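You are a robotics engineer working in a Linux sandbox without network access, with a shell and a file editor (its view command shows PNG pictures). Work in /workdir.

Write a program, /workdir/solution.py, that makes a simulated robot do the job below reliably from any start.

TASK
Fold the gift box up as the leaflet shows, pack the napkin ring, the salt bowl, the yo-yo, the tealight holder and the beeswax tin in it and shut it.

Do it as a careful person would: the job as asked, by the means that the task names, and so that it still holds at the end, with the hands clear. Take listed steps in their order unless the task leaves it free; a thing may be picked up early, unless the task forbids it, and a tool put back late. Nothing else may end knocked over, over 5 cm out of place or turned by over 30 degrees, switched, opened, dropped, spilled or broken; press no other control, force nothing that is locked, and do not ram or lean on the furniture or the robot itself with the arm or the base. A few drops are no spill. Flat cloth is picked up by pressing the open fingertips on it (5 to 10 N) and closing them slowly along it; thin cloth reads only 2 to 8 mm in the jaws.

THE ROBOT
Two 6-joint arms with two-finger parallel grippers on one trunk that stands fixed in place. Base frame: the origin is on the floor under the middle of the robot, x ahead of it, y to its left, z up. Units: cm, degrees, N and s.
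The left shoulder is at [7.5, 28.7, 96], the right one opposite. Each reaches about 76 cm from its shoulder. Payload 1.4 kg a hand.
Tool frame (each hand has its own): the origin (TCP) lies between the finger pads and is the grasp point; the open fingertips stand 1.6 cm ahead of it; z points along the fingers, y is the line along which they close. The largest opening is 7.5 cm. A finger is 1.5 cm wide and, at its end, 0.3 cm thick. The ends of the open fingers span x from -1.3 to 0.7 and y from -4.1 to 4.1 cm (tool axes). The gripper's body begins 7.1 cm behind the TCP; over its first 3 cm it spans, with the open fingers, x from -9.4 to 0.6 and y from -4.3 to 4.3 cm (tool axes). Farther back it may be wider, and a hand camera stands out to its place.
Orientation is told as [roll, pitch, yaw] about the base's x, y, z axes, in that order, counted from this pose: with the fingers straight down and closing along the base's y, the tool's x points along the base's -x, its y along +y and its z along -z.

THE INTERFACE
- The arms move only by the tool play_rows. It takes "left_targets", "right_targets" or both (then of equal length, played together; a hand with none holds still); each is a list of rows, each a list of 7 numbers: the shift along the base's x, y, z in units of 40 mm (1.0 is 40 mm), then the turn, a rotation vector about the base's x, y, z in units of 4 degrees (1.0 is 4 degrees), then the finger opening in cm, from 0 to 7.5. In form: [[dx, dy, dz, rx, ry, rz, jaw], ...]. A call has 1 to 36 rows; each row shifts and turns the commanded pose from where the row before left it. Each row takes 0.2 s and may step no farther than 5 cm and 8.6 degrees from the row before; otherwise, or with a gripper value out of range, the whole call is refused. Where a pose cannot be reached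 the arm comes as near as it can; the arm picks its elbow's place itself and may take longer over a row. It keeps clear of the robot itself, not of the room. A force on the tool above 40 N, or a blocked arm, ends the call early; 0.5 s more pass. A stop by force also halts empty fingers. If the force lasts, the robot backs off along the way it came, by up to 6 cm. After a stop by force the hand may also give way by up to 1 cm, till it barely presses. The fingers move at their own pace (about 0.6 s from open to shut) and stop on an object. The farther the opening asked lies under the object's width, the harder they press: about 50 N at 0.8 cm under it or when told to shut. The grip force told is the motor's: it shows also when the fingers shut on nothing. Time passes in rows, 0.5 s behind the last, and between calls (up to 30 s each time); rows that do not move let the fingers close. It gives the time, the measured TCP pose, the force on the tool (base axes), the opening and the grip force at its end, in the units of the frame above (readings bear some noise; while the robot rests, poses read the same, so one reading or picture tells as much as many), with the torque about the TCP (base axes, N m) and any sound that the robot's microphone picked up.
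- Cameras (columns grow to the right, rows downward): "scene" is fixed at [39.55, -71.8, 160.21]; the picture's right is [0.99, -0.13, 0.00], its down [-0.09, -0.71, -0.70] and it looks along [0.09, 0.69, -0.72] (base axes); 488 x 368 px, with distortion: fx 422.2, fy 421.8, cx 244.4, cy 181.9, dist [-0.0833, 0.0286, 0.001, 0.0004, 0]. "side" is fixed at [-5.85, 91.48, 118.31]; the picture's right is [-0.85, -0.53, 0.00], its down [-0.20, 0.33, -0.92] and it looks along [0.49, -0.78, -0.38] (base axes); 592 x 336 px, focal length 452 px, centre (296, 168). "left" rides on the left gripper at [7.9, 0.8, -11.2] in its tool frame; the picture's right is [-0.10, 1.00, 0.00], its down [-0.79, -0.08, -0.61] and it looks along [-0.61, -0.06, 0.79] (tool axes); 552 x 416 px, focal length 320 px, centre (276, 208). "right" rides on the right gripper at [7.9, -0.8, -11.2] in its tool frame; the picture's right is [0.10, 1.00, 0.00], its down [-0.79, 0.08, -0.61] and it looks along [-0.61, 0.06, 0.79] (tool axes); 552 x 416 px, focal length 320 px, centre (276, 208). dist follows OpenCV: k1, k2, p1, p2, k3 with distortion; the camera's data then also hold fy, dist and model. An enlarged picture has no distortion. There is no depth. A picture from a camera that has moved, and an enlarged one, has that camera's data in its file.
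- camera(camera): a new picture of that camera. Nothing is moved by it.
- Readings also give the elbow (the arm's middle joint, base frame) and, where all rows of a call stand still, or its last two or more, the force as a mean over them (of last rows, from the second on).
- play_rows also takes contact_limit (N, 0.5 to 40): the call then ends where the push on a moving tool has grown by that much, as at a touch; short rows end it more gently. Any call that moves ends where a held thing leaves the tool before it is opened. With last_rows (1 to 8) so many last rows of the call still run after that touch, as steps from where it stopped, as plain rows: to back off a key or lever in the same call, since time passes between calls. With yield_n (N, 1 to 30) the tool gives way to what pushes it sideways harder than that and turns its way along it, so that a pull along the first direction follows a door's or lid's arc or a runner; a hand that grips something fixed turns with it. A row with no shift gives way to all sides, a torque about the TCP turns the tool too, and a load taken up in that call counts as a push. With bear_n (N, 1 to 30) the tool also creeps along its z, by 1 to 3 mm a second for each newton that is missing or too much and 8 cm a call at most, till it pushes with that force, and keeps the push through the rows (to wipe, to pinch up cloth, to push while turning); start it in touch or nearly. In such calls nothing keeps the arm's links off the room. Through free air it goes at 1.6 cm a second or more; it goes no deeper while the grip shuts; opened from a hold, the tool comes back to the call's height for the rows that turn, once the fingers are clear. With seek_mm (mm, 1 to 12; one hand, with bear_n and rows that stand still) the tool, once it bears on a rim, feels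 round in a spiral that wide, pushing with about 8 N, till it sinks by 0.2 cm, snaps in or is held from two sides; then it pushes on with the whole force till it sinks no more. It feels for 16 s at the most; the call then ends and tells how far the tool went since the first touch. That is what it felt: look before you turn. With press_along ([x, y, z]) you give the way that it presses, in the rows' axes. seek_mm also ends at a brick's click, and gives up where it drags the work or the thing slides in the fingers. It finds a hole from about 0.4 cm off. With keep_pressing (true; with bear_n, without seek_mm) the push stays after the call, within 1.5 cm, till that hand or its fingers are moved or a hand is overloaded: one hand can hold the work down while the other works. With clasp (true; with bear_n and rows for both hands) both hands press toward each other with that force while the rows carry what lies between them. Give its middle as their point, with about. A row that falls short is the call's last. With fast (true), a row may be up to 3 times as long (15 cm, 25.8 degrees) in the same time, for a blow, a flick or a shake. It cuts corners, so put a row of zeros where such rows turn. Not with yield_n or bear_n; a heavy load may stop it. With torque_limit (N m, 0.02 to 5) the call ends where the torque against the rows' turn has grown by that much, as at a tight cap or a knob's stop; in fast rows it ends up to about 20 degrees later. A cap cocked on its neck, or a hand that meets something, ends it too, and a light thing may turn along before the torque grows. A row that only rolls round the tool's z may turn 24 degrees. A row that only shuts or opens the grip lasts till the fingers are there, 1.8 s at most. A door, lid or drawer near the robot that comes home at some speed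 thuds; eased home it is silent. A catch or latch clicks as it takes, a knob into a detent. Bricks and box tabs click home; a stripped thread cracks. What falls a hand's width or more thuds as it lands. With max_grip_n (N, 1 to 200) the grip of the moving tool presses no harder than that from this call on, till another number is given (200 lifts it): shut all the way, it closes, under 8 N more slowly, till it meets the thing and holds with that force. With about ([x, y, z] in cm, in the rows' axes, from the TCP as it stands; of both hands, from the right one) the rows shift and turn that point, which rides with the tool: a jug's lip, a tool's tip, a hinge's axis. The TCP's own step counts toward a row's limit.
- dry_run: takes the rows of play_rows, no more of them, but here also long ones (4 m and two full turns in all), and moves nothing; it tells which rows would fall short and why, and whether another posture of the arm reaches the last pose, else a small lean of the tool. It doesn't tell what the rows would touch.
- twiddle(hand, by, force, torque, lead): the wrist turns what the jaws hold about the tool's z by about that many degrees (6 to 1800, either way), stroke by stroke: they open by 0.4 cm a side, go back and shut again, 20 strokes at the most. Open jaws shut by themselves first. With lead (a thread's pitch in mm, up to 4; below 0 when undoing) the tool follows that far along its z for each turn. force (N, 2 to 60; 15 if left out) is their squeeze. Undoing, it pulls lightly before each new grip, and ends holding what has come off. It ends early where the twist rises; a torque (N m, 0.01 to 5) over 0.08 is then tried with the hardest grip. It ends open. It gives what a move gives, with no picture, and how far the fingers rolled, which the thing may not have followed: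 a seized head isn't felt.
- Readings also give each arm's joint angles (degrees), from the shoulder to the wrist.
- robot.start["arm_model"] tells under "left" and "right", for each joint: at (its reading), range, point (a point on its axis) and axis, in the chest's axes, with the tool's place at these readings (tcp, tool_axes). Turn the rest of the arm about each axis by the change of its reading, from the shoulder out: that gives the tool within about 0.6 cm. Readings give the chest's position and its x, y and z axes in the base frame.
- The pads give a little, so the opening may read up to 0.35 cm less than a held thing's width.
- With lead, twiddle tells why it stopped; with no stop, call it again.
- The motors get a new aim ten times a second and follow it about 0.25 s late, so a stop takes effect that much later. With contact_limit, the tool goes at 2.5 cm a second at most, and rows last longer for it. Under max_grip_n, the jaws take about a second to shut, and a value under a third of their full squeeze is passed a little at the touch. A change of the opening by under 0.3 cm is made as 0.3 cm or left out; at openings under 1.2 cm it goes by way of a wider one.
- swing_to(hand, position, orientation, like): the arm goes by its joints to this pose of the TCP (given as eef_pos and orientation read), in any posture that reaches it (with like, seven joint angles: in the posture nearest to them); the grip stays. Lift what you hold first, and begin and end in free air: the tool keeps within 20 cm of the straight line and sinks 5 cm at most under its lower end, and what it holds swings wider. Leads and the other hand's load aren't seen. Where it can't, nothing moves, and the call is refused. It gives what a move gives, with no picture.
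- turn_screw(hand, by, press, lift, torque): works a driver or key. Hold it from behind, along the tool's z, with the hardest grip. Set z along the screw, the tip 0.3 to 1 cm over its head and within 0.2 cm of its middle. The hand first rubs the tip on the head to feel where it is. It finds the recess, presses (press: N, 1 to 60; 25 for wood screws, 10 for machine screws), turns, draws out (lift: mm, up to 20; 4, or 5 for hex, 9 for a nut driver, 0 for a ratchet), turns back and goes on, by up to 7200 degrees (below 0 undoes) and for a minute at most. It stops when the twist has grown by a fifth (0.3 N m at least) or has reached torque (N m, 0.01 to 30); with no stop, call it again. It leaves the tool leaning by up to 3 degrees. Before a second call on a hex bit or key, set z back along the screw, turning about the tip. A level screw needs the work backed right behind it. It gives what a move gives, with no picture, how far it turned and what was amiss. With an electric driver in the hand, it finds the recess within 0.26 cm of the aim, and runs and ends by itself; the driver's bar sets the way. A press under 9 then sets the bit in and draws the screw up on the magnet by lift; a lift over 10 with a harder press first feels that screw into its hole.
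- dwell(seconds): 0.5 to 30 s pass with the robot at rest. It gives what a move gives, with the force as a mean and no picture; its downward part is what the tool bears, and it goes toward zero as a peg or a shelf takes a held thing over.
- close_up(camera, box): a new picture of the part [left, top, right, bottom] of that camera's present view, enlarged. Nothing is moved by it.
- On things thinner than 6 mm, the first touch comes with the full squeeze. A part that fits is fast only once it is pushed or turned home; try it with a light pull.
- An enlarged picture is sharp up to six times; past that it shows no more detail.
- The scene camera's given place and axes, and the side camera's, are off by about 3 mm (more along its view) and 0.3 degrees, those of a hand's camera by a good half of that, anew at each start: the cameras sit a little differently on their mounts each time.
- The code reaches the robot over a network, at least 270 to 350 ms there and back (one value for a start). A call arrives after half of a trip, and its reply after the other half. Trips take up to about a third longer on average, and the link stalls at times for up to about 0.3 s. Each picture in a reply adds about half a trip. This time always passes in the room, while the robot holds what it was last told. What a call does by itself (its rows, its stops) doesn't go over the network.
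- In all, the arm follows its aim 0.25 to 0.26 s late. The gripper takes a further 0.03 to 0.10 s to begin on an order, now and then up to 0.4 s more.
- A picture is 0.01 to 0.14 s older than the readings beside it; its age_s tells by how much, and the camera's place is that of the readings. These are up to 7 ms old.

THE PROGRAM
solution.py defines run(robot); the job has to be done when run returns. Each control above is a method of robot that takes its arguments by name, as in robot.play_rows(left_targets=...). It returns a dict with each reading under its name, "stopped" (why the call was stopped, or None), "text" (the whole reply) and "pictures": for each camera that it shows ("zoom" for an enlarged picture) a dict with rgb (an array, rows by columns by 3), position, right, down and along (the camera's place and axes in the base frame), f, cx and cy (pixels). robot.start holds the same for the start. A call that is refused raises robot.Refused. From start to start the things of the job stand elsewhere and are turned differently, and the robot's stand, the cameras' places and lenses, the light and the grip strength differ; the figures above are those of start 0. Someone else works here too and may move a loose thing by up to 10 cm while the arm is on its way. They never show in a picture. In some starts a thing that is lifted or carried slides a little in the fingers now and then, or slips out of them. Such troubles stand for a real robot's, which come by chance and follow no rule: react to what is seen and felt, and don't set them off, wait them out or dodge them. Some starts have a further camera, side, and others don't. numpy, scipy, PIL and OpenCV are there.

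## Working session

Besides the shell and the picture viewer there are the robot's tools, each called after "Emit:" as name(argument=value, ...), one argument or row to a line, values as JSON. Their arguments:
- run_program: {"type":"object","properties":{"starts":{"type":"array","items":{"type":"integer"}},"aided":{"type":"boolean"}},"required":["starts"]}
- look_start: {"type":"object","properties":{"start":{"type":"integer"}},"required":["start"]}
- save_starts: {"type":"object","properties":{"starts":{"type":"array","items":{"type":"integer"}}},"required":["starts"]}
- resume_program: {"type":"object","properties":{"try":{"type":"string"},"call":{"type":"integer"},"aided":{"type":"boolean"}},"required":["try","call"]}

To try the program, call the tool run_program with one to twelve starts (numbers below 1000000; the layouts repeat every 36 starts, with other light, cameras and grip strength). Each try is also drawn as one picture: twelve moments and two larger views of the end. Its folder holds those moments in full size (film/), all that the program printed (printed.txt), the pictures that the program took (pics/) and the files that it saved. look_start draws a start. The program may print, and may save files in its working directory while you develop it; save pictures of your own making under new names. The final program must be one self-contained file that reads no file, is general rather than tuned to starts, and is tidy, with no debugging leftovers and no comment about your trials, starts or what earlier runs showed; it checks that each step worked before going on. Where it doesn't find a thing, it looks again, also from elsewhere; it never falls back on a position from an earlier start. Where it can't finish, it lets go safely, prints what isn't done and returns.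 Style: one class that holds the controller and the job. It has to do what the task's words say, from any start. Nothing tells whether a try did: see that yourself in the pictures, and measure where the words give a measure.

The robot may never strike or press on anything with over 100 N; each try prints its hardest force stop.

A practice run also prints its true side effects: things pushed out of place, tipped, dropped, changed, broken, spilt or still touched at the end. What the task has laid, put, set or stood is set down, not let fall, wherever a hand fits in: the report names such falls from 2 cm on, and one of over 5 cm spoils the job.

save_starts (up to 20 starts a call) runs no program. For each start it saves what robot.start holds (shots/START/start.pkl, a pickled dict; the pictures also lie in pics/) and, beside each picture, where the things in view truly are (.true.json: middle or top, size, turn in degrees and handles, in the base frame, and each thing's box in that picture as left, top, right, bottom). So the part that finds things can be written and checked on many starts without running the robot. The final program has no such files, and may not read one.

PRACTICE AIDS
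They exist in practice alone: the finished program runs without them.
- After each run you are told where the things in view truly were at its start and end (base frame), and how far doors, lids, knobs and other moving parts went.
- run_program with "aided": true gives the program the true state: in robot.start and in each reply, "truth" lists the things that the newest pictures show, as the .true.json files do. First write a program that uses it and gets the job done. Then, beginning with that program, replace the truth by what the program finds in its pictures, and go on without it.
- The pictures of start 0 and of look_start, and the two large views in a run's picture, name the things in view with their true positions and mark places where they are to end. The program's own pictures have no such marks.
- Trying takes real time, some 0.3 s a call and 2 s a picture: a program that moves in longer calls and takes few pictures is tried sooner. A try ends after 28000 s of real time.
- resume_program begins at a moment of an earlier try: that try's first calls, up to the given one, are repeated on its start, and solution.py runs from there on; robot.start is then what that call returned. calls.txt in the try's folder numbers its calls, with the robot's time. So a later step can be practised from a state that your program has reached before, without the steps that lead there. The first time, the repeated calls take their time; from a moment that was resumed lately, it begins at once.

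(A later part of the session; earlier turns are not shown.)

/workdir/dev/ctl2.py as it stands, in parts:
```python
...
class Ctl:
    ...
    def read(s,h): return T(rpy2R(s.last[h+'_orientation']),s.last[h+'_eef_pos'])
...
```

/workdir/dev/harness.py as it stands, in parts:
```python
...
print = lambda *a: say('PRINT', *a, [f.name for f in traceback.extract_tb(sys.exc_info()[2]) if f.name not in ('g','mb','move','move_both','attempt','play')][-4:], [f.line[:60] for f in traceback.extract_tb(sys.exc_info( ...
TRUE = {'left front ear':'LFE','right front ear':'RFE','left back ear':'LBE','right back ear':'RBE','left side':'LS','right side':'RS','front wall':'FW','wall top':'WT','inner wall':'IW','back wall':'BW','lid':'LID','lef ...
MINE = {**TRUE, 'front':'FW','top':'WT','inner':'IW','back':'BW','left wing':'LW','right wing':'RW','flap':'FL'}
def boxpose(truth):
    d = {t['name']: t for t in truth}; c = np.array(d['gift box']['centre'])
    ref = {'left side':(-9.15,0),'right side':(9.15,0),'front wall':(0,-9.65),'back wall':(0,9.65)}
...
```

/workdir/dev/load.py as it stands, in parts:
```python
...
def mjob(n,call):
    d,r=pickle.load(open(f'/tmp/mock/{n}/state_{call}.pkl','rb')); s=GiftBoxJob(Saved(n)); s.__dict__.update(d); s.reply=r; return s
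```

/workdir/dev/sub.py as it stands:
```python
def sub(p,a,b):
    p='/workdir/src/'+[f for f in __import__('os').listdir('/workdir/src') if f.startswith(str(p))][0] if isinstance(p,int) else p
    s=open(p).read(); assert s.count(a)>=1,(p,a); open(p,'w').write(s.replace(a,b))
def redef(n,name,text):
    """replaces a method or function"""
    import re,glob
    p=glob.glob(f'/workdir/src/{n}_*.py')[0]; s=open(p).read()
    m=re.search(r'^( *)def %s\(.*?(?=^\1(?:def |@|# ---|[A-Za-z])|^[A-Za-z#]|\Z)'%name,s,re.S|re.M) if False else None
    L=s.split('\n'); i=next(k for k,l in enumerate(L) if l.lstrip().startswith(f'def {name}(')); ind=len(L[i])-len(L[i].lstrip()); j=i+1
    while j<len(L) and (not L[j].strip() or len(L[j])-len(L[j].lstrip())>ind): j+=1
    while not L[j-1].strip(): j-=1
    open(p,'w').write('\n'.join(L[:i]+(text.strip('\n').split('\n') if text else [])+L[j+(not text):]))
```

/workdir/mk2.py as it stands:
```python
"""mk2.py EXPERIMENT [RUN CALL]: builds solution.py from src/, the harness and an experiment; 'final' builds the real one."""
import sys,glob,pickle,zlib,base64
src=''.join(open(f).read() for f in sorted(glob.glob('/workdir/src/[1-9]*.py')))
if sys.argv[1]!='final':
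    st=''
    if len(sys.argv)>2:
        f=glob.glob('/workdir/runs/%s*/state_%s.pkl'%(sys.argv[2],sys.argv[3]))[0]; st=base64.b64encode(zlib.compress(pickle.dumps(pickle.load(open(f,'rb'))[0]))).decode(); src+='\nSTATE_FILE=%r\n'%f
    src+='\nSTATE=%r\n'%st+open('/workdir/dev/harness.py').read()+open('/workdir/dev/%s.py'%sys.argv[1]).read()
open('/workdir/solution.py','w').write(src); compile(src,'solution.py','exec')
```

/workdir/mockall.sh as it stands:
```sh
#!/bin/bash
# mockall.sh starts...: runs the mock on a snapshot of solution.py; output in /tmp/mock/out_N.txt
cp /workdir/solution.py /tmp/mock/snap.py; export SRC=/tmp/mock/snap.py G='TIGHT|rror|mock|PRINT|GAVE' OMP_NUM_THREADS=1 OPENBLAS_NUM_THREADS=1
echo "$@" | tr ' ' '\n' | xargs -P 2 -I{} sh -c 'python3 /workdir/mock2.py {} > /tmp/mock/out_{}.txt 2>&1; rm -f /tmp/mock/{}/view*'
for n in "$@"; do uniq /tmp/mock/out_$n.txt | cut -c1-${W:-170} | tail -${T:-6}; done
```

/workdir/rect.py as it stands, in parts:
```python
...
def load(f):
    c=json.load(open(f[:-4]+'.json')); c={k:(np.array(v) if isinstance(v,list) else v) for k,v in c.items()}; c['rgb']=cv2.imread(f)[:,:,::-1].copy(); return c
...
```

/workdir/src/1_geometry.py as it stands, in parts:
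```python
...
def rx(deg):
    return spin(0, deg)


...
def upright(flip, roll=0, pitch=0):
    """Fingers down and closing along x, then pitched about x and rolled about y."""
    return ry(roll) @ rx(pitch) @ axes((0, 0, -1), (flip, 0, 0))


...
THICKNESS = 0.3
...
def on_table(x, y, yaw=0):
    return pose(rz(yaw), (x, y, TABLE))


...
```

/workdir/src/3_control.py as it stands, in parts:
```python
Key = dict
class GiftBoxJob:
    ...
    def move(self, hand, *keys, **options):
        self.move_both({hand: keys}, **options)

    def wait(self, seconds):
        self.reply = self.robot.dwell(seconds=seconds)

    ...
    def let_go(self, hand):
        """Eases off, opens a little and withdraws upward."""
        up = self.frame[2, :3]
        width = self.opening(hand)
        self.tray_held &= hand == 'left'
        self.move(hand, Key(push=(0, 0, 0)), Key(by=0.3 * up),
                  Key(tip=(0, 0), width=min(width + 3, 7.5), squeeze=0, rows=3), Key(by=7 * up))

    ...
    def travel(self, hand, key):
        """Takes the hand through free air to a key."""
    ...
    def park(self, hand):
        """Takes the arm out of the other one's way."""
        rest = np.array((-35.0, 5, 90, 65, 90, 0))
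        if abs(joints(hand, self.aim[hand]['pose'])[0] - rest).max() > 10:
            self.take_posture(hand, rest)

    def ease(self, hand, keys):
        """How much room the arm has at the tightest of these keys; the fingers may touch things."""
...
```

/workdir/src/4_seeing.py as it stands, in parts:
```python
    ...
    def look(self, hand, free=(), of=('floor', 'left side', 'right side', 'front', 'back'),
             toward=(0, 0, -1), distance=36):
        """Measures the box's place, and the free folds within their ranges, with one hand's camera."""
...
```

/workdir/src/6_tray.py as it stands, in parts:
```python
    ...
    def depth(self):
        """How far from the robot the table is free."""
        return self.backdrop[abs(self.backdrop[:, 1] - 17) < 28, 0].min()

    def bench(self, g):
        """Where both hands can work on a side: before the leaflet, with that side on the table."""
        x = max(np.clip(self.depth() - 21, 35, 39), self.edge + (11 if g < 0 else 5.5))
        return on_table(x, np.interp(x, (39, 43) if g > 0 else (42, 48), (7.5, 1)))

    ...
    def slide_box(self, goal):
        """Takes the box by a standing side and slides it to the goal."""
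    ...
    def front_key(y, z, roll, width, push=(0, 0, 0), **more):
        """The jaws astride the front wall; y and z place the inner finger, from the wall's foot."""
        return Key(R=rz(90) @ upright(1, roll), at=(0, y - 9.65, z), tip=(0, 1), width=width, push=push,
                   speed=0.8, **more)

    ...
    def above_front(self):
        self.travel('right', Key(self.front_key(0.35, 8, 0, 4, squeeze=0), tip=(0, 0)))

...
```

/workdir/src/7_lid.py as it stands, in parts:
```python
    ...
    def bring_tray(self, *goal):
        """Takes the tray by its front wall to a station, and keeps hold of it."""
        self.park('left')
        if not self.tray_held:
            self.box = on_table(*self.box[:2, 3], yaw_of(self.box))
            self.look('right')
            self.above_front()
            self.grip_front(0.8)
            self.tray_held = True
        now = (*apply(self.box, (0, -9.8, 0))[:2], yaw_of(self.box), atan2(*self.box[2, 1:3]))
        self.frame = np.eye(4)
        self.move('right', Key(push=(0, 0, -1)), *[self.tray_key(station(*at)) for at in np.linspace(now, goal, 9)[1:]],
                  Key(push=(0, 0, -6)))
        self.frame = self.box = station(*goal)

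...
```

```bash
cd /workdir; cat > /tmp/e.py <<'E'
exec(open('/workdir/dev/sub.py').read())
redef(6,'fold_back','''
    def fold_back(self):
        """Stands the tray on its back wall for a while, which bends that wall up."""
        def keys(pitch, along):
            hinge = np.array((0, 9.65, THICKNESS / 2))
            way = [Key(R=upright(1, 0, pitch - tilt), at=hinge + rx(-tilt) @ ((-9.15, along, 2.2) - hinge),
                       tip=(0, 0), push=np.array((0, 0.2, -1)) * np.interp(tilt, (0, 60, 90), (0, 3, 14)))
                   for tilt in range(0, 96, 5)]
            return [Key(way[0], at=way[0]['at'] + (0, 0, 6), width=4, squeeze=0), *way]

        def best_way():
            self.park('right')
            self.look('left')
            return max(itertools.starmap(keys, itertools.product((36, 30, 42, 25), (3, 1))),
                       key=lambda way: min(self.ease('left', way), 1.5))

        above, *way = best_way()
        if self.ease('left', [above, *way]) < 0.8:
            self.bring_tray(self.bench(-1)[0, 3], -2.3, 0, 0)
            self.let_go('right')
            above, *way = best_way()
        self.travel('left', above)
        self.move('left', way[0], Key(width=0, rows=3), hold=4, max_grip_n=50)
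        self.move('left', *way)
        self.wait(8)
        self.move('left', *way[::-1])
        self.let_go('left')
        self.folds['back'] = 33
        self.look('left', {'back': (0, 60)}, of=('floor', 'lid'), toward=(0.3, 0, -1))
        if self.folds['back'] < 18:
            raise RuntimeError('the back wall sinks back')
''')
E
python3 /tmp/e.py; tail -c 50 src/6_tray.py | od -c | tail -3; python3 mk2.py g2; T=30 ./mockall.sh 35 20
```

```text
0000040   w   a   l   l       s   i   n   k   s       b   a   c   k   '
0000060   )  \n
0000062
PRINT Trouble in folding the back wall: the right hand can't reach ['fold_back', 'bring_tray', 'target'] ["self.move('right', Key(push=(0, 0, -1)), *[self.tray_key(sta"]
GAVE UP folding the back wall
mock 35 calls 413 time 1159
mock 20 calls 582 time 1680
```

```bash
cd /workdir; cat > /tmp/e.py <<'E'
exec(open('/workdir/dev/sub.py').read())
sub(6,"""            self.bring_tray(self.bench(-1)[0, 3], -2.3, 0, 0)
            self.let_go('right')
""","""            self.slide_box(on_table(self.bench(-1)[0, 3], 6))
""")
E
python3 /tmp/e.py; python3 mk2.py g2; T=30 ./mockall.sh 35 10; grep -v '>' /tmp/mock/35/log.txt | tail -30 | cut -c1-120
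```

```text
PRINT Trouble in folding the left wing: the right hand can't reach ['fold_wing', 'bring_tray', 'above_front', 'travel'] ["self.travel('right', Key(self.front_key(0.35, 8,
GAVE UP folding the left wing
mock 35 calls 419 time 1166
mock 10 calls 574 time 1646
fold_ear -1 1 0/0w0.2F1 0/0w0.2F1
== folding the left back ear call 331 t 896 cpu 29
 look 336 r 1.00 (48.4,0.8,0) err1.9,-16.7,7.9 
raise_front -0/-0/0w0.2F0 -0/-0/0w0.2F1 -0/-0/0w6.0F0
roll_front -0/-0/0w3.2F0 -0/-0/0w1.4F0 -0/-0/0w1.4F0 -0/-0/0w1.4F0
sink_tabs -0/-0/0w1.4F0 -0/-0/0w1.4F0 -0/-0/0w3.0F0
sink_tabs -0/-0/0w0.9F0 -0/-0/0w0.9F0 -0/-0/0w3.0F0
 look 367 r 1.00 (48.3,0.8,-0) err1.8,-16.8,7.8 
== folding the front wall call 367 t 1009 cpu 32
 look 371 l 0.99 (48.3,0.7,-0) err1.8,-16.8,7.8 
 look 378 l 1.00 (48.5,6.0,0) err1.3,-11.6,7.9 LS=90/0
slide_box 0/0w0.2F1
 look 381 l 1.00 (48.5,5.9,0) err1.3,-11.7,7.9 
 look 390 l 1.00 (48.4,6.0,0) err1.2,-11.6,7.9 BW=34/-0
fold_back -0w0.2F1 -0w7.0F1 -0w0.2F1
== folding the back wall call 390 t 1073 cpu 34
 look 394 r 1.00 (48.4,5.9,0) err1.1,-11.7,7.8 
fold_wing -1 
PRINT Trouble in folding the left wing: the right hand can't reach ['fold_wing', 'bring_tray', 'above_front', 'travel'] 
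 look 399 l 1.00 (48.4,5.9,0) err1.1,-11.8,7.9 
 look 404 r 1.00 (48.3,5.8,-0) err1.1,-11.8,7.8 
fold_wing -1 
PRINT Trouble in folding the left wing: the right hand can't reach ['fold_wing', 'bring_tray', 'above_front', 'travel'] 
 look 409 l 1.00 (48.3,5.8,-0) err1.1,-11.9,7.8 
 look 414 r 1.00 (48.2,5.7,-0) err1.0,-11.9,7.7 
fold_wing -1 
PRINT Trouble in folding the left wing: the right hand can't reach ['fold_wing', 'bring_tray', 'above_front', 'travel'] 
 look 419 l 1.00 (48.2,5.7,-0) err1.0,-11.9,7.7 
GAVE UP folding the left wing
mock 35 calls 419 time 1166
```

```bash
cd /workdir; cat > /tmp/e.py <<'E'
exec(open('/workdir/dev/sub.py').read())
sub(7,"""            self.look('right')
            self.above_front()
""","""            self.look('right')
            if self.ease('right', [self.front_key(0.35, 8, 0, 0)]) < -0.5:
                self.slide_box(self.bench(-1))
                self.park('left')
            self.above_front()
""")
E
python3 /tmp/e.py; python3 mk2.py g2; T=30 ./mockall.sh 35 27; cat > /tmp/t1.py <<'E'
exec(open('/workdir/dev/load.py').read())
s=mjob(35,367)
for x in (39,43,45,48,49.5):
    print(x,[(y,round(float(s.ease('right',[s.front_key(0.35, 8, 0, 0)])),1)) for y in (-1,1,3,5,7.5,10) for s.frame in [on_table(x,y)]])
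E
python3 /tmp/t1.py
```

```text
mock 35 calls 589 time 1698
mock 27 calls 579 time 1669
39 [(-1, 9.0), (1, 8.6), (3, 8.2), (5, 7.7), (7.5, 7.0), (10, 6.0)]
43 [(-1, 7.5), (1, 7.0), (3, 6.5), (5, 5.8), (7.5, 4.7), (10, 3.1)]
45 [(-1, 6.5), (1, 5.9), (3, 5.3), (5, 4.4), (7.5, 2.6), (10, -3.6)]
48 [(-1, 4.4), (1, 3.5), (3, 1.1), (5, -3.4), (7.5, -5.9), (10, -8.5)]
49.5 [(-1, 2.4), (1, -2.5), (3, -4.2), (5, -6.0), (7.5, -8.4), (10, -10.9)]
```

```bash
cd /workdir; cat > /tmp/e.py <<'E'
exec(open('/workdir/dev/sub.py').read())
redef(6,'bench','''
    def bench(self, g):
        """Where both hands can work on a side: before the leaflet, with that side on the table."""
        x = max(np.clip(self.depth() - 21, 35, 39), self.edge + (10.7 if g < 0 else 5.5))
        return on_table(x, np.interp(x, (39, 43), (7.5, 1)) if g > 0 else np.interp(x, (42, 48), (7.5, -1)))
''')
E
python3 /tmp/e.py; python3 mk2.py g2; T=8 ./mockall.sh 35 $(seq 0 16)
```

```text
mock 35 calls 598 time 1718
mock 0 calls 513 time 1487
mock 1 calls 550 time 1604
mock 2 calls 556 time 1600
mock 3 calls 552 time 1622
mock 4 calls 553 time 1601
TIGHT left joint 17.1 [ 32.  15. 158.  -5.  71. -52.] body/table/leaflet/arm [ 0.6 -1.5 25.1 12.1] ['hold_side', 'move', 'mb', 'move_both']
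TIGHT left joint 21.2 [ 39.  18. 154.  -7.  73. -45.] body/table/leaflet/arm [ 0.7 -1.8 25.2 23.2] ['hold_side', 'move', 'mb', 'move_both']
mock 5 calls 544 time 1587
mock 6 calls 527 time 1564
mock 7 calls 554 time 1598
TIGHT left joint 16.9 [ 31.  15. 158.  -5.  71. -53.] body/table/leaflet/arm [ 0.6 -1.4 23.5 12.2] ['hold_side', 'move', 'mb', 'move_both']
TIGHT left joint 20.8 [ 39.  18. 154.  -6.  73. -45.] body/table/leaflet/arm [ 0.7 -1.7 23.5 23.3] ['hold_side', 'move', 'mb', 'move_both']
mock 8 calls 552 time 1618
mock 9 calls 531 time 1559
mock 10 calls 574 time 1646
mock 11 calls 540 time 1585
mock 12 calls 548 time 1611
mock 13 calls 536 time 1577
mock 14 calls 558 time 1597
mock 15 calls 557 time 1617
mock 16 calls 547 time 1590
```

```bash
cd /workdir; T=8 ./mockall.sh $(seq 17 34)
```

```text
mock 17 calls 512 time 1481
mock 18 calls 535 time 1558
mock 19 calls 539 time 1567
mock 20 calls 583 time 1694
TIGHT left joint 17.6 [ 42.  28.  81.  70. 118.  74.] body/table/leaflet/arm [13.  14.6  0.7 27.4] ['take_posture', 'travel', 'move', 'move_both']
mock 21 calls 558 time 1625
mock 22 calls 545 time 1599
TIGHT left joint 16.7 [ 32.  15. 158.  -5.  71. -52.] body/table/leaflet/arm [ 0.4 -1.4 23.7 12. ] ['hold_side', 'move', 'mb', 'move_both']
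TIGHT left joint 20.8 [ 40.  18. 154.  -6.  73. -45.] body/table/leaflet/arm [ 0.5 -1.7 23.8 23.2] ['hold_side', 'move', 'mb', 'move_both']
mock 23 calls 557 time 1615
mock 24 calls 530 time 1545
mock 25 calls 567 time 1600
mock 26 calls 565 time 1634
mock 27 calls 579 time 1669
mock 28 calls 532 time 1573
mock 29 calls 557 time 1625
mock 30 calls 560 time 1619
mock 31 calls 551 time 1606
mock 32 calls 552 time 1588
mock 33 calls 549 time 1630
TIGHT left joint 16.7 [ 32.  15. 158.  -5.  71. -52.] body/table/leaflet/arm [ 0.4 -1.4 23.7 12.1] ['hold_side', 'move', 'mb', 'move_both']
TIGHT left joint 20.8 [ 40.  18. 154.  -6.  73. -45.] body/table/leaflet/arm [ 0.5 -1.7 23.7 23.2] ['hold_side', 'move', 'mb', 'move_both']
mock 34 calls 539 time 1549
```

Emit:
run_program(
  starts=[10,20,28,35,2,13,21,34],
  aided=true,
)

```text
start 10: the program ran to its end; ended at 2230 s after 647 calls; force stops 0; side effects: none; picture: runs/094_start10/film.png
truly, at the start (base frame, cm): gift box middle [49.7, 26.7, 74.1], turned 26.0 degrees; napkin ring middle [43.1, -9.9, 75.2], turned -11.0 degrees; gift box inside top [49.7, 26.8, 74.3], turned 26.0 degrees; salt bowl middle [40.6, -28.8, 75.2], turned -160.0 degrees; yo-yo middle [34.5, -13.5, 75.2], turned -157.0 degrees; tealight holder middle [49.1, -18.9, 75.2], turned 77.0 degrees; beeswax tin middle [67.3, -8.6, 75.0], turned -110.0 degrees; gift box left side middle [39.3, 21.6, 74.1], turned to 0.0 degrees (shut 90.0, open 0.0); gift box left front ear middle [44.6, 10.6, 74.1], turned to -0.0 degrees (shut 90.0, open 0.0); gift box left back ear middle [34.1, 32.5, 74.1], turned to 0.0 degrees (shut 90.0, open 0.0); gift box front wall middle [55.0, 15.8, 74.1], turned to -0.0 degrees (shut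 90.0, open 0.0); gift box wall top middle [56.2, 13.2, 74.1], turned to -0.0 degrees (shut 90.0, open 0.0); gift box inner wall middle [57.4, 10.8, 74.1], turned to 0.0 degrees (shut 90.0, open 0.0); gift box back wall middle [44.5, 37.6, 74.1], turned to -0.0 degrees (shut 90.0, open 0.0); gift box left lid wing middle [29.7, 43.7, 74.1], turned to 0.0 degrees (shut 90.0, open 0.0); gift box right side middle [60.2, 31.7, 74.1], turned to 0.0 degrees (shut 90.0, open 0.0)
truly, at the end (base frame, cm): gift box middle [41.4, -0.1, 74.1], turned 13.0 degrees; napkin ring middle [40.9, -0.1, 75.5], turned -2.0 degrees; gift box inside top [41.3, 0.1, 74.3], turned 13.0 degrees; salt bowl middle [37.1, -5.3, 75.5], turned -117.0 degrees; yo-yo middle [44.5, 5.1, 75.5], turned -145.0 degrees; tealight holder middle [35.5, 3.3, 75.5], turned 102.0 degrees; beeswax tin middle [46.3, -3.4, 75.3], turned -98.0 degrees; gift box left lid wing middle [33.0, -1.6, 77.1], turned to 95.2 degrees (shut 90.0, open 0.0); gift box left side middle [32.4, -2.1, 76.6], turned to 89.5 degrees (shut 90.0, open 0.0); gift box lid middle [41.2, 0.6, 79.0], turned to 92.4 degrees (shut 90.0, open 0.0); gift box left front ear middle [37.3, -10.6, 76.6], turned to 89.6 degrees (shut 90.0, open 0.0); gift box wall top middle [43.4, -9.2, 79.1], turned to 86.6 degrees (shut 90.0, open 0.0); gift box left back ear middle [33.0, 7.6, 76.6], turned to 89.4 degrees (shut 90.0, open 0.0); gift box lid flap middle [43.3, -8.4, 77.0], turned to 87.2 degrees (shut 90.0, open 0.0); gift box inner wall middle [43.4, -8.8, 76.7], turned to 92.5 degrees (shut 90.0, open 0.0); gift box front wall middle [43.5, -9.5, 76.6], turned to 89.4 degrees (shut 90.0, open 0.0)
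truly, parts that move: gift box left side turns from 90 (shut) to 0 (open) degrees: 0 at the start, 0 to 140.6 on the way, 89.5 at the end; gift box left front ear turns from 90 (shut) to 0 (open) degrees: -0 at the start, -12.7 to 148.6 on the way, 89.6 at the end; gift box left back ear turns from 90 (shut) to 0 (open) degrees: 0 at the start, -12.7 to 150.1 on the way, 89.4 at the end; gift box front wall turns from 90 (shut) to 0 (open) degrees: -0 at the start, -0 to 91.1 on the way, 89.4 at the end; gift box wall top turns from 90 (shut) to 0 (open) degrees: -0 at the start, -0 to 97.7 on the way, 86.6 at the end; gift box inner wall turns from 90 (shut) to 0 (open) degrees: 0 at the start, 0 to 108.8 on the way, 92.5 at the end; gift box back wall turns from 90 (shut) to 0 (open) degrees: -0 at the start, -0.2 to 91.4 on the way, 87.6 at the end; gift box left lid wing turns from 90 (shut) to 0 (open) degrees: 0 at the start, 0 to 159.8 on the way, 95.2 at the end

start 20: the program ran to its end; ended at 2287 s after 684 calls; force stops 1, the hardest at 40 N; side effects: none; picture: runs/094_start20/film.png
truly, at the start (base frame, cm): gift box middle [48.9, 21.6, 74.1], turned 3.0 degrees; napkin ring middle [58.6, -1.6, 75.2], turned -162.0 degrees; gift box inside top [48.9, 21.8, 74.3], turned 3.0 degrees; salt bowl middle [55.1, -11.8, 75.2], turned -118.0 degrees; yo-yo middle [57.6, -23.5, 75.2], turned -62.0 degrees; tealight holder middle [70.1, 2.1, 75.2], turned -5.0 degrees; beeswax tin middle [43.3, -10.3, 75.0], turned -127.0 degrees; gift box left side middle [37.3, 21.0, 74.1], turned to 0.0 degrees (shut 90.0, open 0.0); gift box left front ear middle [38.0, 8.7, 74.1], turned to -0.0 degrees (shut 90.0, open 0.0); gift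 box left back ear middle [36.7, 33.0, 74.1], turned to 0.0 degrees (shut 90.0, open 0.0); gift box front wall middle [49.6, 9.5, 74.1], turned to -0.0 degrees (shut 90.0, open 0.0); gift box wall top middle [49.8, 6.7, 74.1], turned to -0.0 degrees (shut 90.0, open 0.0); gift box inner wall middle [49.9, 4.0, 74.1], turned to 0.0 degrees (shut 90.0, open 0.0); gift box back wall middle [48.3, 33.7, 74.1], turned to -0.0 degrees (shut 90.0, open 0.0); wax pot middle [37.0, -76.0, 76.0], turned -90.0 degrees; gift box left lid wing middle [37.0, 45.0, 74.1], turned to 0.0 degrees (shut 90.0, open 0.0)
truly, at the end (base frame, cm): gift box middle [41.2, -0.5, 74.1], turned 13.0 degrees; napkin ring middle [41.1, -0.4, 75.5], turned -148.0 degrees; gift box inside top [41.2, -0.3, 74.3], turned 13.0 degrees; salt bowl middle [37.5, -5.8, 75.5], turned -105.0 degrees; yo-yo middle [44.6, 4.8, 75.5], turned -35.0 degrees; tealight holder middle [35.4, 2.8, 75.5], turned 12.0 degrees; beeswax tin middle [46.2, -3.6, 75.3], turned -128.0 degrees; gift box left lid wing middle [32.8, -2.0, 77.2], turned to 95.1 degrees (shut 90.0, open 0.0); gift box left side middle [32.3, -2.5, 76.6], turned to 90.4 degrees (shut 90.0, open 0.0); gift box lid middle [41.0, 0.2, 79.1], turned to 92.2 degrees (shut 90.0, open 0.0); gift box left front ear middle [37.2, -11.0, 76.6], turned to 89.6 degrees (shut 90.0, open 0.0); gift box wall top middle [43.2, -9.6, 79.1], turned to 87.9 degrees (shut 90.0, open 0.0); gift box left back ear middle [32.9, 7.2, 76.6], turned to 89.5 degrees (shut 90.0, open 0.0); gift box lid flap middle [43.1, -8.8, 77.2], turned to 87.4 degrees (shut 90.0, open 0.0); gift box inner wall middle [43.2, -9.3, 76.7], turned to 91.2 degrees (shut 90.0, open 0.0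); gift box front wall middle [43.3, -10.0, 76.6], turned to 89.4 degrees (shut 90.0, open 0.0)
truly, parts that move: gift box left side turns from 90 (shut) to 0 (open) degrees: 0 at the start, 0 to 139.1 on the way, 90.4 at the end; gift box left front ear turns from 90 (shut) to 0 (open) degrees: -0 at the start, -9.5 to 150.8 on the way, 89.6 at the end; gift box left back ear turns from 90 (shut) to 0 (open) degrees: 0 at the start, -9.5 to 152.5 on the way, 89.5 at the end; gift box front wall turns from 90 (shut) to 0 (open) degrees: -0 at the start, -0 to 91.3 on the way, 89.4 at the end; gift box wall top turns from 90 (shut) to 0 (open) degrees: -0 at the start, -0 to 98.9 on the way, 87.9 at the end; gift box inner wall turns from 90 (shut) to 0 (open) degrees: 0 at the start, 0 to 108.9 on the way, 91.2 at the end; gift box back wall turns from 90 (shut) to 0 (open) degrees: -0 at the start, -0.3 to 91.1 on the way, 87.4 at the end; gift box left lid wing turns from 90 (shut) to 0 (open) degrees: 0 at the start, -4.1 to 160 on the way, 95.1 at the end

start 28: the program ran to its end; ended at 1793 s after 540 calls; force stops 1, the hardest at 40 N; side effects: none; picture: runs/094_start28/film.png
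truly, at the start (base frame, cm): gift box middle [51.5, 11.9, 74.1], turned -27.0 degrees; napkin ring middle [44.3, -38.2, 75.2], turned 22.0 degrees; gift box inside top [51.6, 12.1, 74.3], turned -27.0 degrees; salt bowl middle [42.4, -14.3, 75.2], turned 103.0 degrees; yo-yo middle [51.4, -26.3, 75.2], turned -98.0 degrees; tealight holder middle [50.4, -16.5, 75.2], turned -171.0 degrees; beeswax tin middle [37.1, -22.4, 75.0], turned 80.0 degrees; gift box left front ear middle [35.6, 6.2, 74.1], turned to -0.0 degrees (shut 90.0, open 0.0); gift box inner wall middle [43.5, -3.8, 74.1], turned to 0.0 degrees (shut 90.0, open 0.0); gift box left side middle [41.2, 17.2, 74.1], turned to 0.0 degrees (shut 90.0, open 0.0); gift box wall top middle [44.8, -1.4, 74.1], turned to -0.0 degrees (shut 90.0, open 0.0); gift box front wall middle [46.0, 1.1, 74.1], turned to -0.0 degrees (shut 90.0, open 0.0); gift box left back ear middle [46.7, 27.9, 74.1], turned to 0.0 degrees (shut 90.0, open 0.0); gift box right front ear middle [56.3, -4.3, 74.1], turned to -0.0 degrees (shut 90.0, open 0.0); gift box right side middle [61.9, 6.7, 74.1], turned to 0.0 degrees (shut 90.0, open 0.0); gift box back wall middle [57.0, 22.7, 74.1], turned to -0.0 degrees (shut 90.0, open 0.0)
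truly, at the end (base frame, cm): gift box middle [41.3, -0.4, 74.1], turned 14.0 degrees; napkin ring middle [41.0, -0.5, 75.5], turned 67.0 degrees; gift box inside top [41.2, -0.2, 74.3], turned 14.0 degrees; salt bowl middle [37.6, -5.7, 75.5], turned 103.0 degrees; yo-yo middle [44.4, 4.7, 75.5], turned -69.0 degrees; tealight holder middle [35.4, 2.4, 75.5], turned -166.0 degrees; beeswax tin middle [46.2, -3.8, 75.3], turned 79.0 degrees; gift box left lid wing middle [32.9, -2.1, 77.2], turned to 95.2 degrees (shut 90.0, open 0.0); gift box left side middle [32.4, -2.6, 76.6], turned to 90.6 degrees (shut 90.0, open 0.0); gift box lid middle [41.1, 0.3, 79.1], turned to 92.2 degrees (shut 90.0, open 0.0); gift box left front ear middle [37.5, -11.0, 76.6], turned to 89.6 degrees (shut 90.0, open 0.0); gift box wall top middle [43.5, -9.5, 79.1], turned to 89.2 degrees (shut 90.0, open 0.0); gift box left back ear middle [32.8, 7.1, 76.6], turned to 89.5 degrees (shut 90.0, open 0.0); gift box lid flap middle [43.3, -8.7, 77.1], turned to 87.4 degrees (shut 90.0, open 0.0); gift box inner wall middle [43.4, -9.1, 76.6], turned to 89.9 degrees (shut 90.0, open 0.0); gift box front wall middle [43.6, -9.8, 76.6], turned to 89.4 degrees (shut 90.0, open 0.0)
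truly, parts that move: gift box left front ear turns from 90 (shut) to 0 (open) degrees: -0 at the start, -11.2 to 149.5 on the way, 89.6 at the end; gift box inner wall turns from 90 (shut) to 0 (open) degrees: 0 at the start, 0 to 109.2 on the way, 89.9 at the end; gift box left side turns from 90 (shut) to 0 (open) degrees: 0 at the start, 0 to 139.9 on the way, 90.6 at the end; gift box wall top turns from 90 (shut) to 0 (open) degrees: -0 at the start, -0 to 98.6 on the way, 89.2 at the end; gift box front wall turns from 90 (shut) to 0 (open) degrees: -0 at the start, -0 to 91.3 on the way, 89.4 at the end; gift box left back ear turns from 90 (shut) to 0 (open) degrees: 0 at the start, -11.2 to 150.6 on the way, 89.5 at the end; gift box right front ear turns from 90 (shut) to 0 (open) degrees: -0 at the start, -8.8 to 156.4 on the way, 89.6 at the end; gift box right side turns from 90 (shut) to 0 (open) degrees: 0 at the start, 0 to 138.7 on the way, 89.6 at the end

start 35: the program ran to its end; ended at 1989 s after 623 calls; force stops 1, the hardest at 40 N; side effects: none; picture: runs/094_start35/film.png
truly, at the start (base frame, cm): gift box middle [48.8, 17.7, 74.1], turned -8.0 degrees; napkin ring middle [57.2, -14.3, 75.2], turned 142.0 degrees; gift box inside top [48.8, 17.8, 74.3], turned -8.0 degrees; salt bowl middle [46.1, -35.7, 75.2], turned 146.0 degrees; yo-yo middle [48.2, -17.6, 75.2], turned -100.0 degrees; tealight holder middle [51.5, -27.1, 75.2], turned -179.0 degrees; beeswax tin middle [66.3, -29.6, 75.0], turned 6.0 degrees; gift box left front ear middle [35.7, 7.1, 74.1], turned to -0.0 degrees (shut 90.0, open 0.0); gift box left side middle [37.3, 19.2, 74.1], turned to 0.0 degrees (shut 90.0, open 0.0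); gift box wall top middle [46.8, 2.9, 74.1], turned to -0.0 degrees (shut 90.0, open 0.0); gift box inner wall middle [46.4, 0.2, 74.1], turned to 0.0 degrees (shut 90.0, open 0.0); gift box front wall middle [47.2, 5.7, 74.1], turned to -0.0 degrees (shut 90.0, open 0.0); gift box left back ear middle [39.0, 31.2, 74.1], turned to 0.0 degrees (shut 90.0, open 0.0); gift box right front ear middle [58.7, 4.0, 74.1], turned to -0.0 degrees (shut 90.0, open 0.0); gift box back wall middle [50.5, 29.7, 74.1], turned to -0.0 degrees (shut 90.0, open 0.0); gift box right side middle [60.3, 16.1, 74.1], turned to 0.0 degrees (shut 90.0, open 0.0)
truly, at the end (base frame, cm): gift box middle [45.8, 0.3, 74.1], turned 14.0 degrees; napkin ring middle [45.9, 0.4, 75.5], turned 139.0 degrees; gift box inside top [45.8, 0.5, 74.3], turned 14.0 degrees; salt bowl middle [42.3, -5.0, 75.5], turned -173.0 degrees; yo-yo middle [49.3, 5.6, 75.5], turned -83.0 degrees; tealight holder middle [40.4, 3.4, 75.5], turned -167.0 degrees; beeswax tin middle [51.1, -2.6, 75.3], turned 19.0 degrees; gift box left lid wing middle [37.4, -1.3, 77.2], turned to 95.0 degrees (shut 90.0, open 0.0); gift box left side middle [36.9, -1.8, 76.6], turned to 90.6 degrees (shut 90.0, open 0.0); gift box left front ear middle [42.0, -10.2, 76.6], turned to 89.6 degrees (shut 90.0, open 0.0); gift box lid middle [45.7, 1.0, 79.1], turned to 92.2 degrees (shut 90.0, open 0.0); gift box wall top middle [48.0, -8.8, 79.1], turned to 87.6 degrees (shut 90.0, open 0.0); gift box left back ear middle [37.4, 7.9, 76.6], turned to 89.5 degrees (shut 90.0, open 0.0); gift box lid flap middle [47.8, -8.0, 77.2], turned to 87.4 degrees (shut 90.0, open 0.0); gift box inner wall middle [47.9, -8.4, 76.7], turned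 to 91.5 degrees (shut 90.0, open 0.0); gift box front wall middle [48.1, -9.1, 76.6], turned to 89.4 degrees (shut 90.0, open 0.0)
truly, parts that move: gift box left front ear turns from 90 (shut) to 0 (open) degrees: -0 at the start, -13.6 to 149.6 on the way, 89.6 at the end; gift box left side turns from 90 (shut) to 0 (open) degrees: 0 at the start, 0 to 141.1 on the way, 90.6 at the end; gift box wall top turns from 90 (shut) to 0 (open) degrees: -0 at the start, -0 to 97.6 on the way, 87.6 at the end; gift box inner wall turns from 90 (shut) to 0 (open) degrees: 0 at the start, 0 to 110 on the way, 91.5 at the end; gift box front wall turns from 90 (shut) to 0 (open) degrees: -0 at the start, -0 to 91.2 on the way, 89.4 at the end; gift box left back ear turns from 90 (shut) to 0 (open) degrees: 0 at the start, -13.6 to 151 on the way, 89.5 at the end; gift box right front ear turns from 90 (shut) to 0 (open) degrees: -0 at the start, -4.7 to 156.5 on the way, 89.6 at the end; gift box back wall turns from 90 (shut) to 0 (open) degrees: -0 at the start, -0.2 to 91.4 on the way, 87.4 at the end

start 2: the program ran to its end; ended at 1505 s after 449 calls; force stops 1, the hardest at 40 N; side effects: none; picture: runs/094_start2/film.png
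truly, at the start (base frame, cm): gift box middle [37.4, 25.1, 74.1], turned 39.0 degrees; napkin ring middle [34.9, -2.9, 75.2], turned -60.0 degrees; gift box inside top [37.3, 25.2, 74.3], turned 39.0 degrees; salt bowl middle [31.3, -24.8, 75.2], turned -178.0 degrees; yo-yo middle [59.8, -5.6, 75.2], turned 168.0 degrees; tealight holder middle [50.6, -7.8, 75.2], turned 174.0 degrees; beeswax tin middle [51.3, -18.3, 75.0], turned 7.0 degrees; gift box left side middle [28.4, 17.7, 74.1], turned to 0.0 degrees (shut 90.0, open 0.0); gift box left front ear middle [36.2, 8.3, 74.1], turned to -0.0 degrees (shut 90.0, open 0.0); gift box front wall middle [45.1, 15.7, 74.1], turned to -0.0 degrees (shut 90.0, open 0.0); gift box wall top middle [46.9, 13.5, 74.1], turned to -0.0 degrees (shut 90.0, open 0.0); gift box inner wall middle [48.6, 11.4, 74.1], turned to -0.0 degrees (shut 90.0, open 0.0); gift box left back ear middle [20.8, 27.1, 74.1], turned to 0.0 degrees (shut 90.0, open 0.0); gift box back wall middle [29.8, 34.5, 74.1], turned to -0.0 degrees (shut 90.0, open 0.0); gift box right side middle [46.4, 32.4, 74.1], turned to 0.0 degrees (shut 90.0, open 0.0); gift box right front ear middle [54.2, 22.9, 74.1], turned to -0.0 degrees (shut 90.0, open 0.0)
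truly, at the end (base frame, cm): gift box middle [37.1, 6.8, 74.2], turned 0.0 degrees; napkin ring middle [59.1, -14.6, 75.2], turned -90.0 degrees; gift box inside top [37.1, 7.0, 74.3], turned 0.0 degrees; salt bowl middle [58.1, -23.3, 75.2], turned -178.0 degrees; yo-yo middle [51.8, -29.7, 75.2], turned 137.0 degrees; tealight holder middle [45.0, -24.6, 75.2], turned 150.0 degrees; beeswax tin middle [51.3, -18.3, 75.0], turned 7.0 degrees; gift box inner wall middle [37.2, -4.1, 80.0], turned to 74.6 degrees (shut 90.0, open 0.0); gift box wall top middle [37.2, -6.0, 78.3], turned to 20.6 degrees (shut 90.0, open 0.0); gift box right front ear middle [43.8, -2.4, 77.0], turned to 90.6 degrees (shut 90.0, open 0.0); gift box left front ear middle [30.6, -2.6, 76.9], turned to 88.8 degrees (shut 90.0, open 0.0); gift box front wall middle [37.2, -4.4, 76.1], turned to 51.8 degrees (shut 90.0, open 0.0); gift box right side middle [46.6, 6.9, 76.6], turned to 81.5 degrees (shut 90.0, open 0.0); gift box left side middle [27.6, 6.7, 76.6], turned to 83.3 degrees (shut 90.0, open 0.0); gift box right back ear middle [43.8, 16.2, 77.0], turned to 88.4 degrees (shut 90.0, open 0.0); gift box left back ear middle [30.3, 16.3, 76.9], turned to 86.4 degrees (shut 90.0, open 0.0)
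truly, parts that move: gift box left side turns from 90 (shut) to 0 (open) degrees: 0 at the start, 0 to 140.6 on the way, 83.3 at the end; gift box left front ear turns from 90 (shut) to 0 (open) degrees: -0 at the start, -12.6 to 151.6 on the way, 88.8 at the end; gift box front wall turns from 90 (shut) to 0 (open) degrees: -0 at the start, -0 to 91.3 on the way, 51.8 at the end; gift box wall top turns from 90 (shut) to 0 (open) degrees: -0 at the start, -5.4 to 97.1 on the way, 20.6 at the end; gift box inner wall turns from 90 (shut) to 0 (open) degrees: -0 at the start, -0 to 132.8 on the way, 74.6 at the end; gift box left back ear turns from 90 (shut) to 0 (open) degrees: 0 at the start, -12.5 to 148.5 on the way, 86.4 at the end; gift box back wall turns from 90 (shut) to 0 (open) degrees: -0 at the start, -0.2 to 10 on the way, -0 at the end; gift box right side turns from 90 (shut) to 0 (open) degrees: 0 at the start, 0 to 136.9 on the way, 81.5 at the end

start 13: the program ran to its end; ended at 1469 s after 440 calls; force stops 1, the hardest at 40 N; side effects: none; picture: runs/094_start13/film.png
truly, at the start (base frame, cm): gift box middle [37.7, 21.9, 74.1], turned 33.0 degrees; napkin ring middle [25.7, -2.8, 75.2], turned 114.0 degrees; gift box inside top [37.6, 22.0, 74.3], turned 33.0 degrees; salt bowl middle [31.7, -21.4, 75.2], turned 40.0 degrees; yo-yo middle [46.6, -19.6, 75.2], turned -69.0 degrees; tealight holder middle [37.3, -10.0, 75.2], turned -134.0 degrees; beeswax tin middle [46.0, -28.1, 75.0], turned 173.0 degrees; gift box left front ear middle [34.5, 5.3, 74.1], turned to -0.0 degrees (shut 90.0, open 0.0); gift box left side middle [27.9, 15.6, 74.1], turned to 0.0 degrees (shut 90.0, open 0.0); gift box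 front wall middle [44.2, 11.7, 74.1], turned to -0.0 degrees (shut 90.0, open 0.0); gift box wall top middle [45.7, 9.3, 74.1], turned to -0.0 degrees (shut 90.0, open 0.0); gift box inner wall middle [47.2, 7.0, 74.1], turned to 0.0 degrees (shut 90.0, open 0.0); gift box left back ear middle [21.4, 25.7, 74.1], turned to 0.0 degrees (shut 90.0, open 0.0); gift box right front ear middle [54.0, 17.9, 74.1], turned to -0.0 degrees (shut 90.0, open 0.0); gift box back wall middle [31.1, 32.1, 74.1], turned to -0.0 degrees (shut 90.0, open 0.0); gift box right side middle [47.4, 28.2, 74.1], turned to 0.0 degrees (shut 90.0, open 0.0)
truly, at the end (base frame, cm): gift box middle [38.3, 10.9, 74.2], turned 0.0 degrees; napkin ring middle [52.2, -12.7, 75.2], turned 73.0 degrees; gift box inside top [38.3, 11.1, 74.3], turned 0.0 degrees; salt bowl middle [60.2, -15.5, 75.2], turned 42.0 degrees; yo-yo middle [46.6, -17.4, 75.2], turned -70.0 degrees; tealight holder middle [57.9, -6.7, 75.2], turned -134.0 degrees; beeswax tin middle [46.0, -28.1, 75.0], turned 173.0 degrees; gift box inner wall middle [38.3, -1.8, 81.0], turned to 19.6 degrees (shut 90.0, open 0.0); gift box wall top middle [38.3, -1.9, 78.3], turned to 22.5 degrees (shut 90.0, open 0.0); gift box right front ear middle [44.9, 1.6, 77.0], turned to 88.8 degrees (shut 90.0, open 0.0); gift box left front ear middle [31.7, 1.5, 77.0], turned to 87.7 degrees (shut 90.0, open 0.0); gift box front wall middle [38.3, -0.3, 76.1], turned to 51.1 degrees (shut 90.0, open 0.0); gift box right side middle [47.8, 10.9, 76.6], turned to 81.7 degrees (shut 90.0, open 0.0); gift box left side middle [28.8, 11.0, 76.6], turned to 81.9 degrees (shut 90.0, open 0.0); gift box right back ear middle [45.1, 20.3, 77.0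], turned to 88.4 degrees (shut 90.0, open 0.0); gift box left back ear middle [31.6, 20.3, 77.0], turned to 88.7 degrees (shut 90.0, open 0.0)
truly, parts that move: gift box left front ear turns from 90 (shut) to 0 (open) degrees: -0 at the start, -12.4 to 149.5 on the way, 87.7 at the end; gift box left side turns from 90 (shut) to 0 (open) degrees: 0 at the start, 0 to 140.5 on the way, 81.9 at the end; gift box front wall turns from 90 (shut) to 0 (open) degrees: -0 at the start, -0 to 90.6 on the way, 51.1 at the end; gift box wall top turns from 90 (shut) to 0 (open) degrees: -0 at the start, -0 to 97.1 on the way, 22.5 at the end; gift box inner wall turns from 90 (shut) to 0 (open) degrees: 0 at the start, 0 to 109.5 on the way, 19.6 at the end; gift box left back ear turns from 90 (shut) to 0 (open) degrees: 0 at the start, -12.4 to 152.5 on the way, 88.7 at the end; gift box right front ear turns from 90 (shut) to 0 (open) degrees: -0 at the start, -6.7 to 158.9 on the way, 88.8 at the end; gift box back wall turns from 90 (shut) to 0 (open) degrees: -0 at the start, -0.1 to 2 on the way, -0 at the end

start 21: the program ran to its end; ended at 2087 s after 616 calls; force stops 0; side effects: none; picture: runs/094_start21/film.png
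truly, at the start (base frame, cm): gift box middle [48.9, 20.9, 74.1], turned 6.0 degrees; napkin ring middle [43.7, -16.4, 75.2], turned -13.0 degrees; gift box inside top [48.9, 21.1, 74.3], turned 6.0 degrees; salt bowl middle [35.1, -3.2, 75.2], turned -103.0 degrees; yo-yo middle [35.6, -25.8, 75.2], turned -103.0 degrees; tealight holder middle [59.1, -14.3, 75.2], turned 176.0 degrees; beeswax tin middle [56.0, -28.2, 75.0], turned -56.0 degrees; gift box left side middle [37.3, 19.7, 74.1], turned to 0.0 degrees (shut 90.0, open 0.0); gift box left front ear middle [38.6, 7.5, 74.1], turned to -0.0 degrees (shut 90.0, open 0.0); gift box left back ear middle [36.1, 31.7, 74.1], turned to 0.0 degrees (shut 90.0, open 0.0); gift box front wall middle [50.1, 8.8, 74.1], turned to -0.0 degrees (shut 90.0, open 0.0); gift box wall top middle [50.4, 6.0, 74.1], turned to -0.0 degrees (shut 90.0, open 0.0); gift box inner wall middle [50.7, 3.3, 74.1], turned to 0.0 degrees (shut 90.0, open 0.0); gift box back wall middle [47.6, 32.9, 74.1], turned to -0.0 degrees (shut 90.0, open 0.0); gift box right side middle [60.4, 22.1, 74.1], turned to 0.0 degrees (shut 90.0, open 0.0); gift box right front ear middle [61.7, 9.9, 74.1], turned to -0.0 degrees (shut 90.0, open 0.0)
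truly, at the end (base frame, cm): gift box middle [40.3, 0.3, 74.1], turned 14.0 degrees; napkin ring middle [40.1, 0.3, 75.5], turned 5.0 degrees; gift box inside top [40.3, 0.5, 74.3], turned 14.0 degrees; salt bowl middle [36.7, -4.9, 75.5], turned -106.0 degrees; yo-yo middle [43.4, 5.4, 75.5], turned -75.0 degrees; tealight holder middle [34.3, 3.4, 75.5], turned -167.0 degrees; beeswax tin middle [45.4, -2.8, 75.3], turned -27.0 degrees; gift box left lid wing middle [32.1, -1.3, 77.2], turned to 97.5 degrees (shut 90.0, open 0.0); gift box left side middle [31.5, -1.9, 76.6], turned to 90.4 degrees (shut 90.0, open 0.0); gift box lid middle [40.2, 1.0, 79.1], turned to 92.4 degrees (shut 90.0, open 0.0); gift box left front ear middle [36.5, -10.2, 76.6], turned to 89.6 degrees (shut 90.0, open 0.0); gift box wall top middle [42.6, -8.8, 79.1], turned to 89.2 degrees (shut 90.0, open 0.0); gift box left back ear middle [31.9, 7.9, 76.6], turned to 89.5 degrees (shut 90.0, open 0.0); gift box lid flap middle [42.4, -8.0, 77.1], turned to 87.2 degrees (shut 90.0, open 0.0); gift box inner wall middle [42.5, -8.4, 76.6], turned to 89.9 degrees (shut 90.0, open 0.0); gift box front wall middle [42.6, -9.1, 76.6], turned to 89.4 degrees (shut 90.0, open 0.0)
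truly, parts that move: gift box left side turns from 90 (shut) to 0 (open) degrees: 0 at the start, 0 to 141.2 on the way, 90.4 at the end; gift box left front ear turns from 90 (shut) to 0 (open) degrees: -0 at the start, -13.9 to 150.5 on the way, 89.6 at the end; gift box left back ear turns from 90 (shut) to 0 (open) degrees: 0 at the start, -13.9 to 152.1 on the way, 89.5 at the end; gift box front wall turns from 90 (shut) to 0 (open) degrees: -0 at the start, -0 to 91.2 on the way, 89.4 at the end; gift box wall top turns from 90 (shut) to 0 (open) degrees: -0 at the start, -0 to 93.2 on the way, 89.2 at the end; gift box inner wall turns from 90 (shut) to 0 (open) degrees: 0 at the start, 0 to 108.8 on the way, 89.9 at the end; gift box back wall turns from 90 (shut) to 0 (open) degrees: -0 at the start, -0.1 to 87.5 on the way, 87.5 at the end; gift box right side turns from 90 (shut) to 0 (open) degrees: 0 at the start, 0 to 137.2 on the way, 89.6 at the end

start 34: the program ran to its end; ended at 5732 s after 2237 calls; force stops 0; side effects: none; picture: runs/094_start34/film.png
truly, at the start (base frame, cm): gift box middle [30.5, 22.1, 74.1], turned 14.0 degrees; napkin ring middle [19.9, 2.6, 75.2], turned 120.0 degrees; gift box inside top [30.5, 22.2, 74.3], turned 14.0 degrees; salt bowl middle [23.5, -9.3, 75.2], turned 3.0 degrees; yo-yo middle [32.8, -10.8, 75.2], turned 165.0 degrees; tealight holder middle [46.5, -9.6, 75.2], turned -17.0 degrees; beeswax tin middle [43.3, -22.1, 75.0], turned -99.0 degrees; gift box front wall middle [33.4, 10.3, 74.1], turned to -0.0 degrees (shut 90.0, open 0.0); gift box wall top middle [34.1, 7.6, 74.1], turned to -0.0 degrees (shut 90.0, open 0.0); gift box inner wall middle [34.8, 4.9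, 74.1], turned to 0.0 degrees (shut 90.0, open 0.0); gift box left front ear middle [22.2, 7.4, 74.1], turned to -0.0 degrees (shut 90.0, open 0.0); gift box right front ear middle [44.7, 13.0, 74.1], turned to -0.0 degrees (shut 90.0, open 0.0); gift box left side middle [19.2, 19.2, 74.1], turned to 0.0 degrees (shut 90.0, open 0.0); gift box right side middle [41.8, 24.9, 74.1], turned to 0.0 degrees (shut 90.0, open 0.0); gift box back wall middle [27.6, 33.8, 74.1], turned to -0.0 degrees (shut 90.0, open 0.0); gift box left back ear middle [16.3, 31.0, 74.1], turned to 0.0 degrees (shut 90.0, open 0.0)
truly, at the end (base frame, cm): gift box middle [40.6, 0.1, 74.1], turned 15.0 degrees; napkin ring middle [19.9, 2.6, 75.2], turned 120.0 degrees; gift box inside top [40.5, 0.3, 74.3], turned 15.0 degrees; salt bowl middle [23.5, -9.3, 75.2], turned 3.0 degrees; yo-yo middle [31.6, -15.0, 75.2], turned -167.0 degrees; tealight holder middle [46.5, -14.2, 75.2], turned 20.0 degrees; beeswax tin middle [43.3, -22.1, 75.0], turned -99.0 degrees; gift box left side middle [31.8, -2.3, 76.6], turned to 90.7 degrees (shut 90.0, open 0.0); gift box left lid wing middle [27.6, 15.5, 85.7], turned to 98.8 degrees (shut 90.0, open 0.0); gift box left back ear middle [31.9, 7.5, 76.6], turned to 89.1 degrees (shut 90.0, open 0.0); gift box wall top middle [43.1, -8.9, 79.1], turned to 88.8 degrees (shut 90.0, open 0.0); gift box lid middle [35.4, 18.9, 84.2], turned to 8.1 degrees (shut 90.0, open 0.0); gift box back wall middle [37.5, 11.3, 75.7], turned to 40.3 degrees (shut 90.0, open 0.0); gift box left front ear middle [37.1, -10.5, 76.6], turned to 89.6 degrees (shut 90.0, open 0.0); gift box inner wall middle [43.0, -8.5, 76.7], turned to 90.3 degrees (shut 90.0,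 open 0.0); gift box right back ear middle [44.3, 10.8, 76.6], turned to 90.0 degrees (shut 90.0, open 0.0)
truly, parts that move: gift box front wall turns from 90 (shut) to 0 (open) degrees: -0 at the start, -0.1 to 91 on the way, 89.4 at the end; gift box wall top turns from 90 (shut) to 0 (open) degrees: -0 at the start, -0 to 97.7 on the way, 88.8 at the end; gift box inner wall turns from 90 (shut) to 0 (open) degrees: 0 at the start, 0 to 108.6 on the way, 90.3 at the end; gift box left front ear turns from 90 (shut) to 0 (open) degrees: -0 at the start, -11.6 to 149.7 on the way, 89.6 at the end; gift box right front ear turns from 90 (shut) to 0 (open) degrees: -0 at the start, -7.8 to 154.5 on the way, 89.6 at the end; gift box left side turns from 90 (shut) to 0 (open) degrees: 0 at the start, 0 to 140.1 on the way, 90.7 at the end; gift box right side turns from 90 (shut) to 0 (open) degrees: 0 at the start, 0 to 138.2 on the way, 89.2 at the end; gift box back wall turns from 90 (shut) to 0 (open) degrees: -0 at the start, -0.2 to 81 on the way, 40.3 at the end
```

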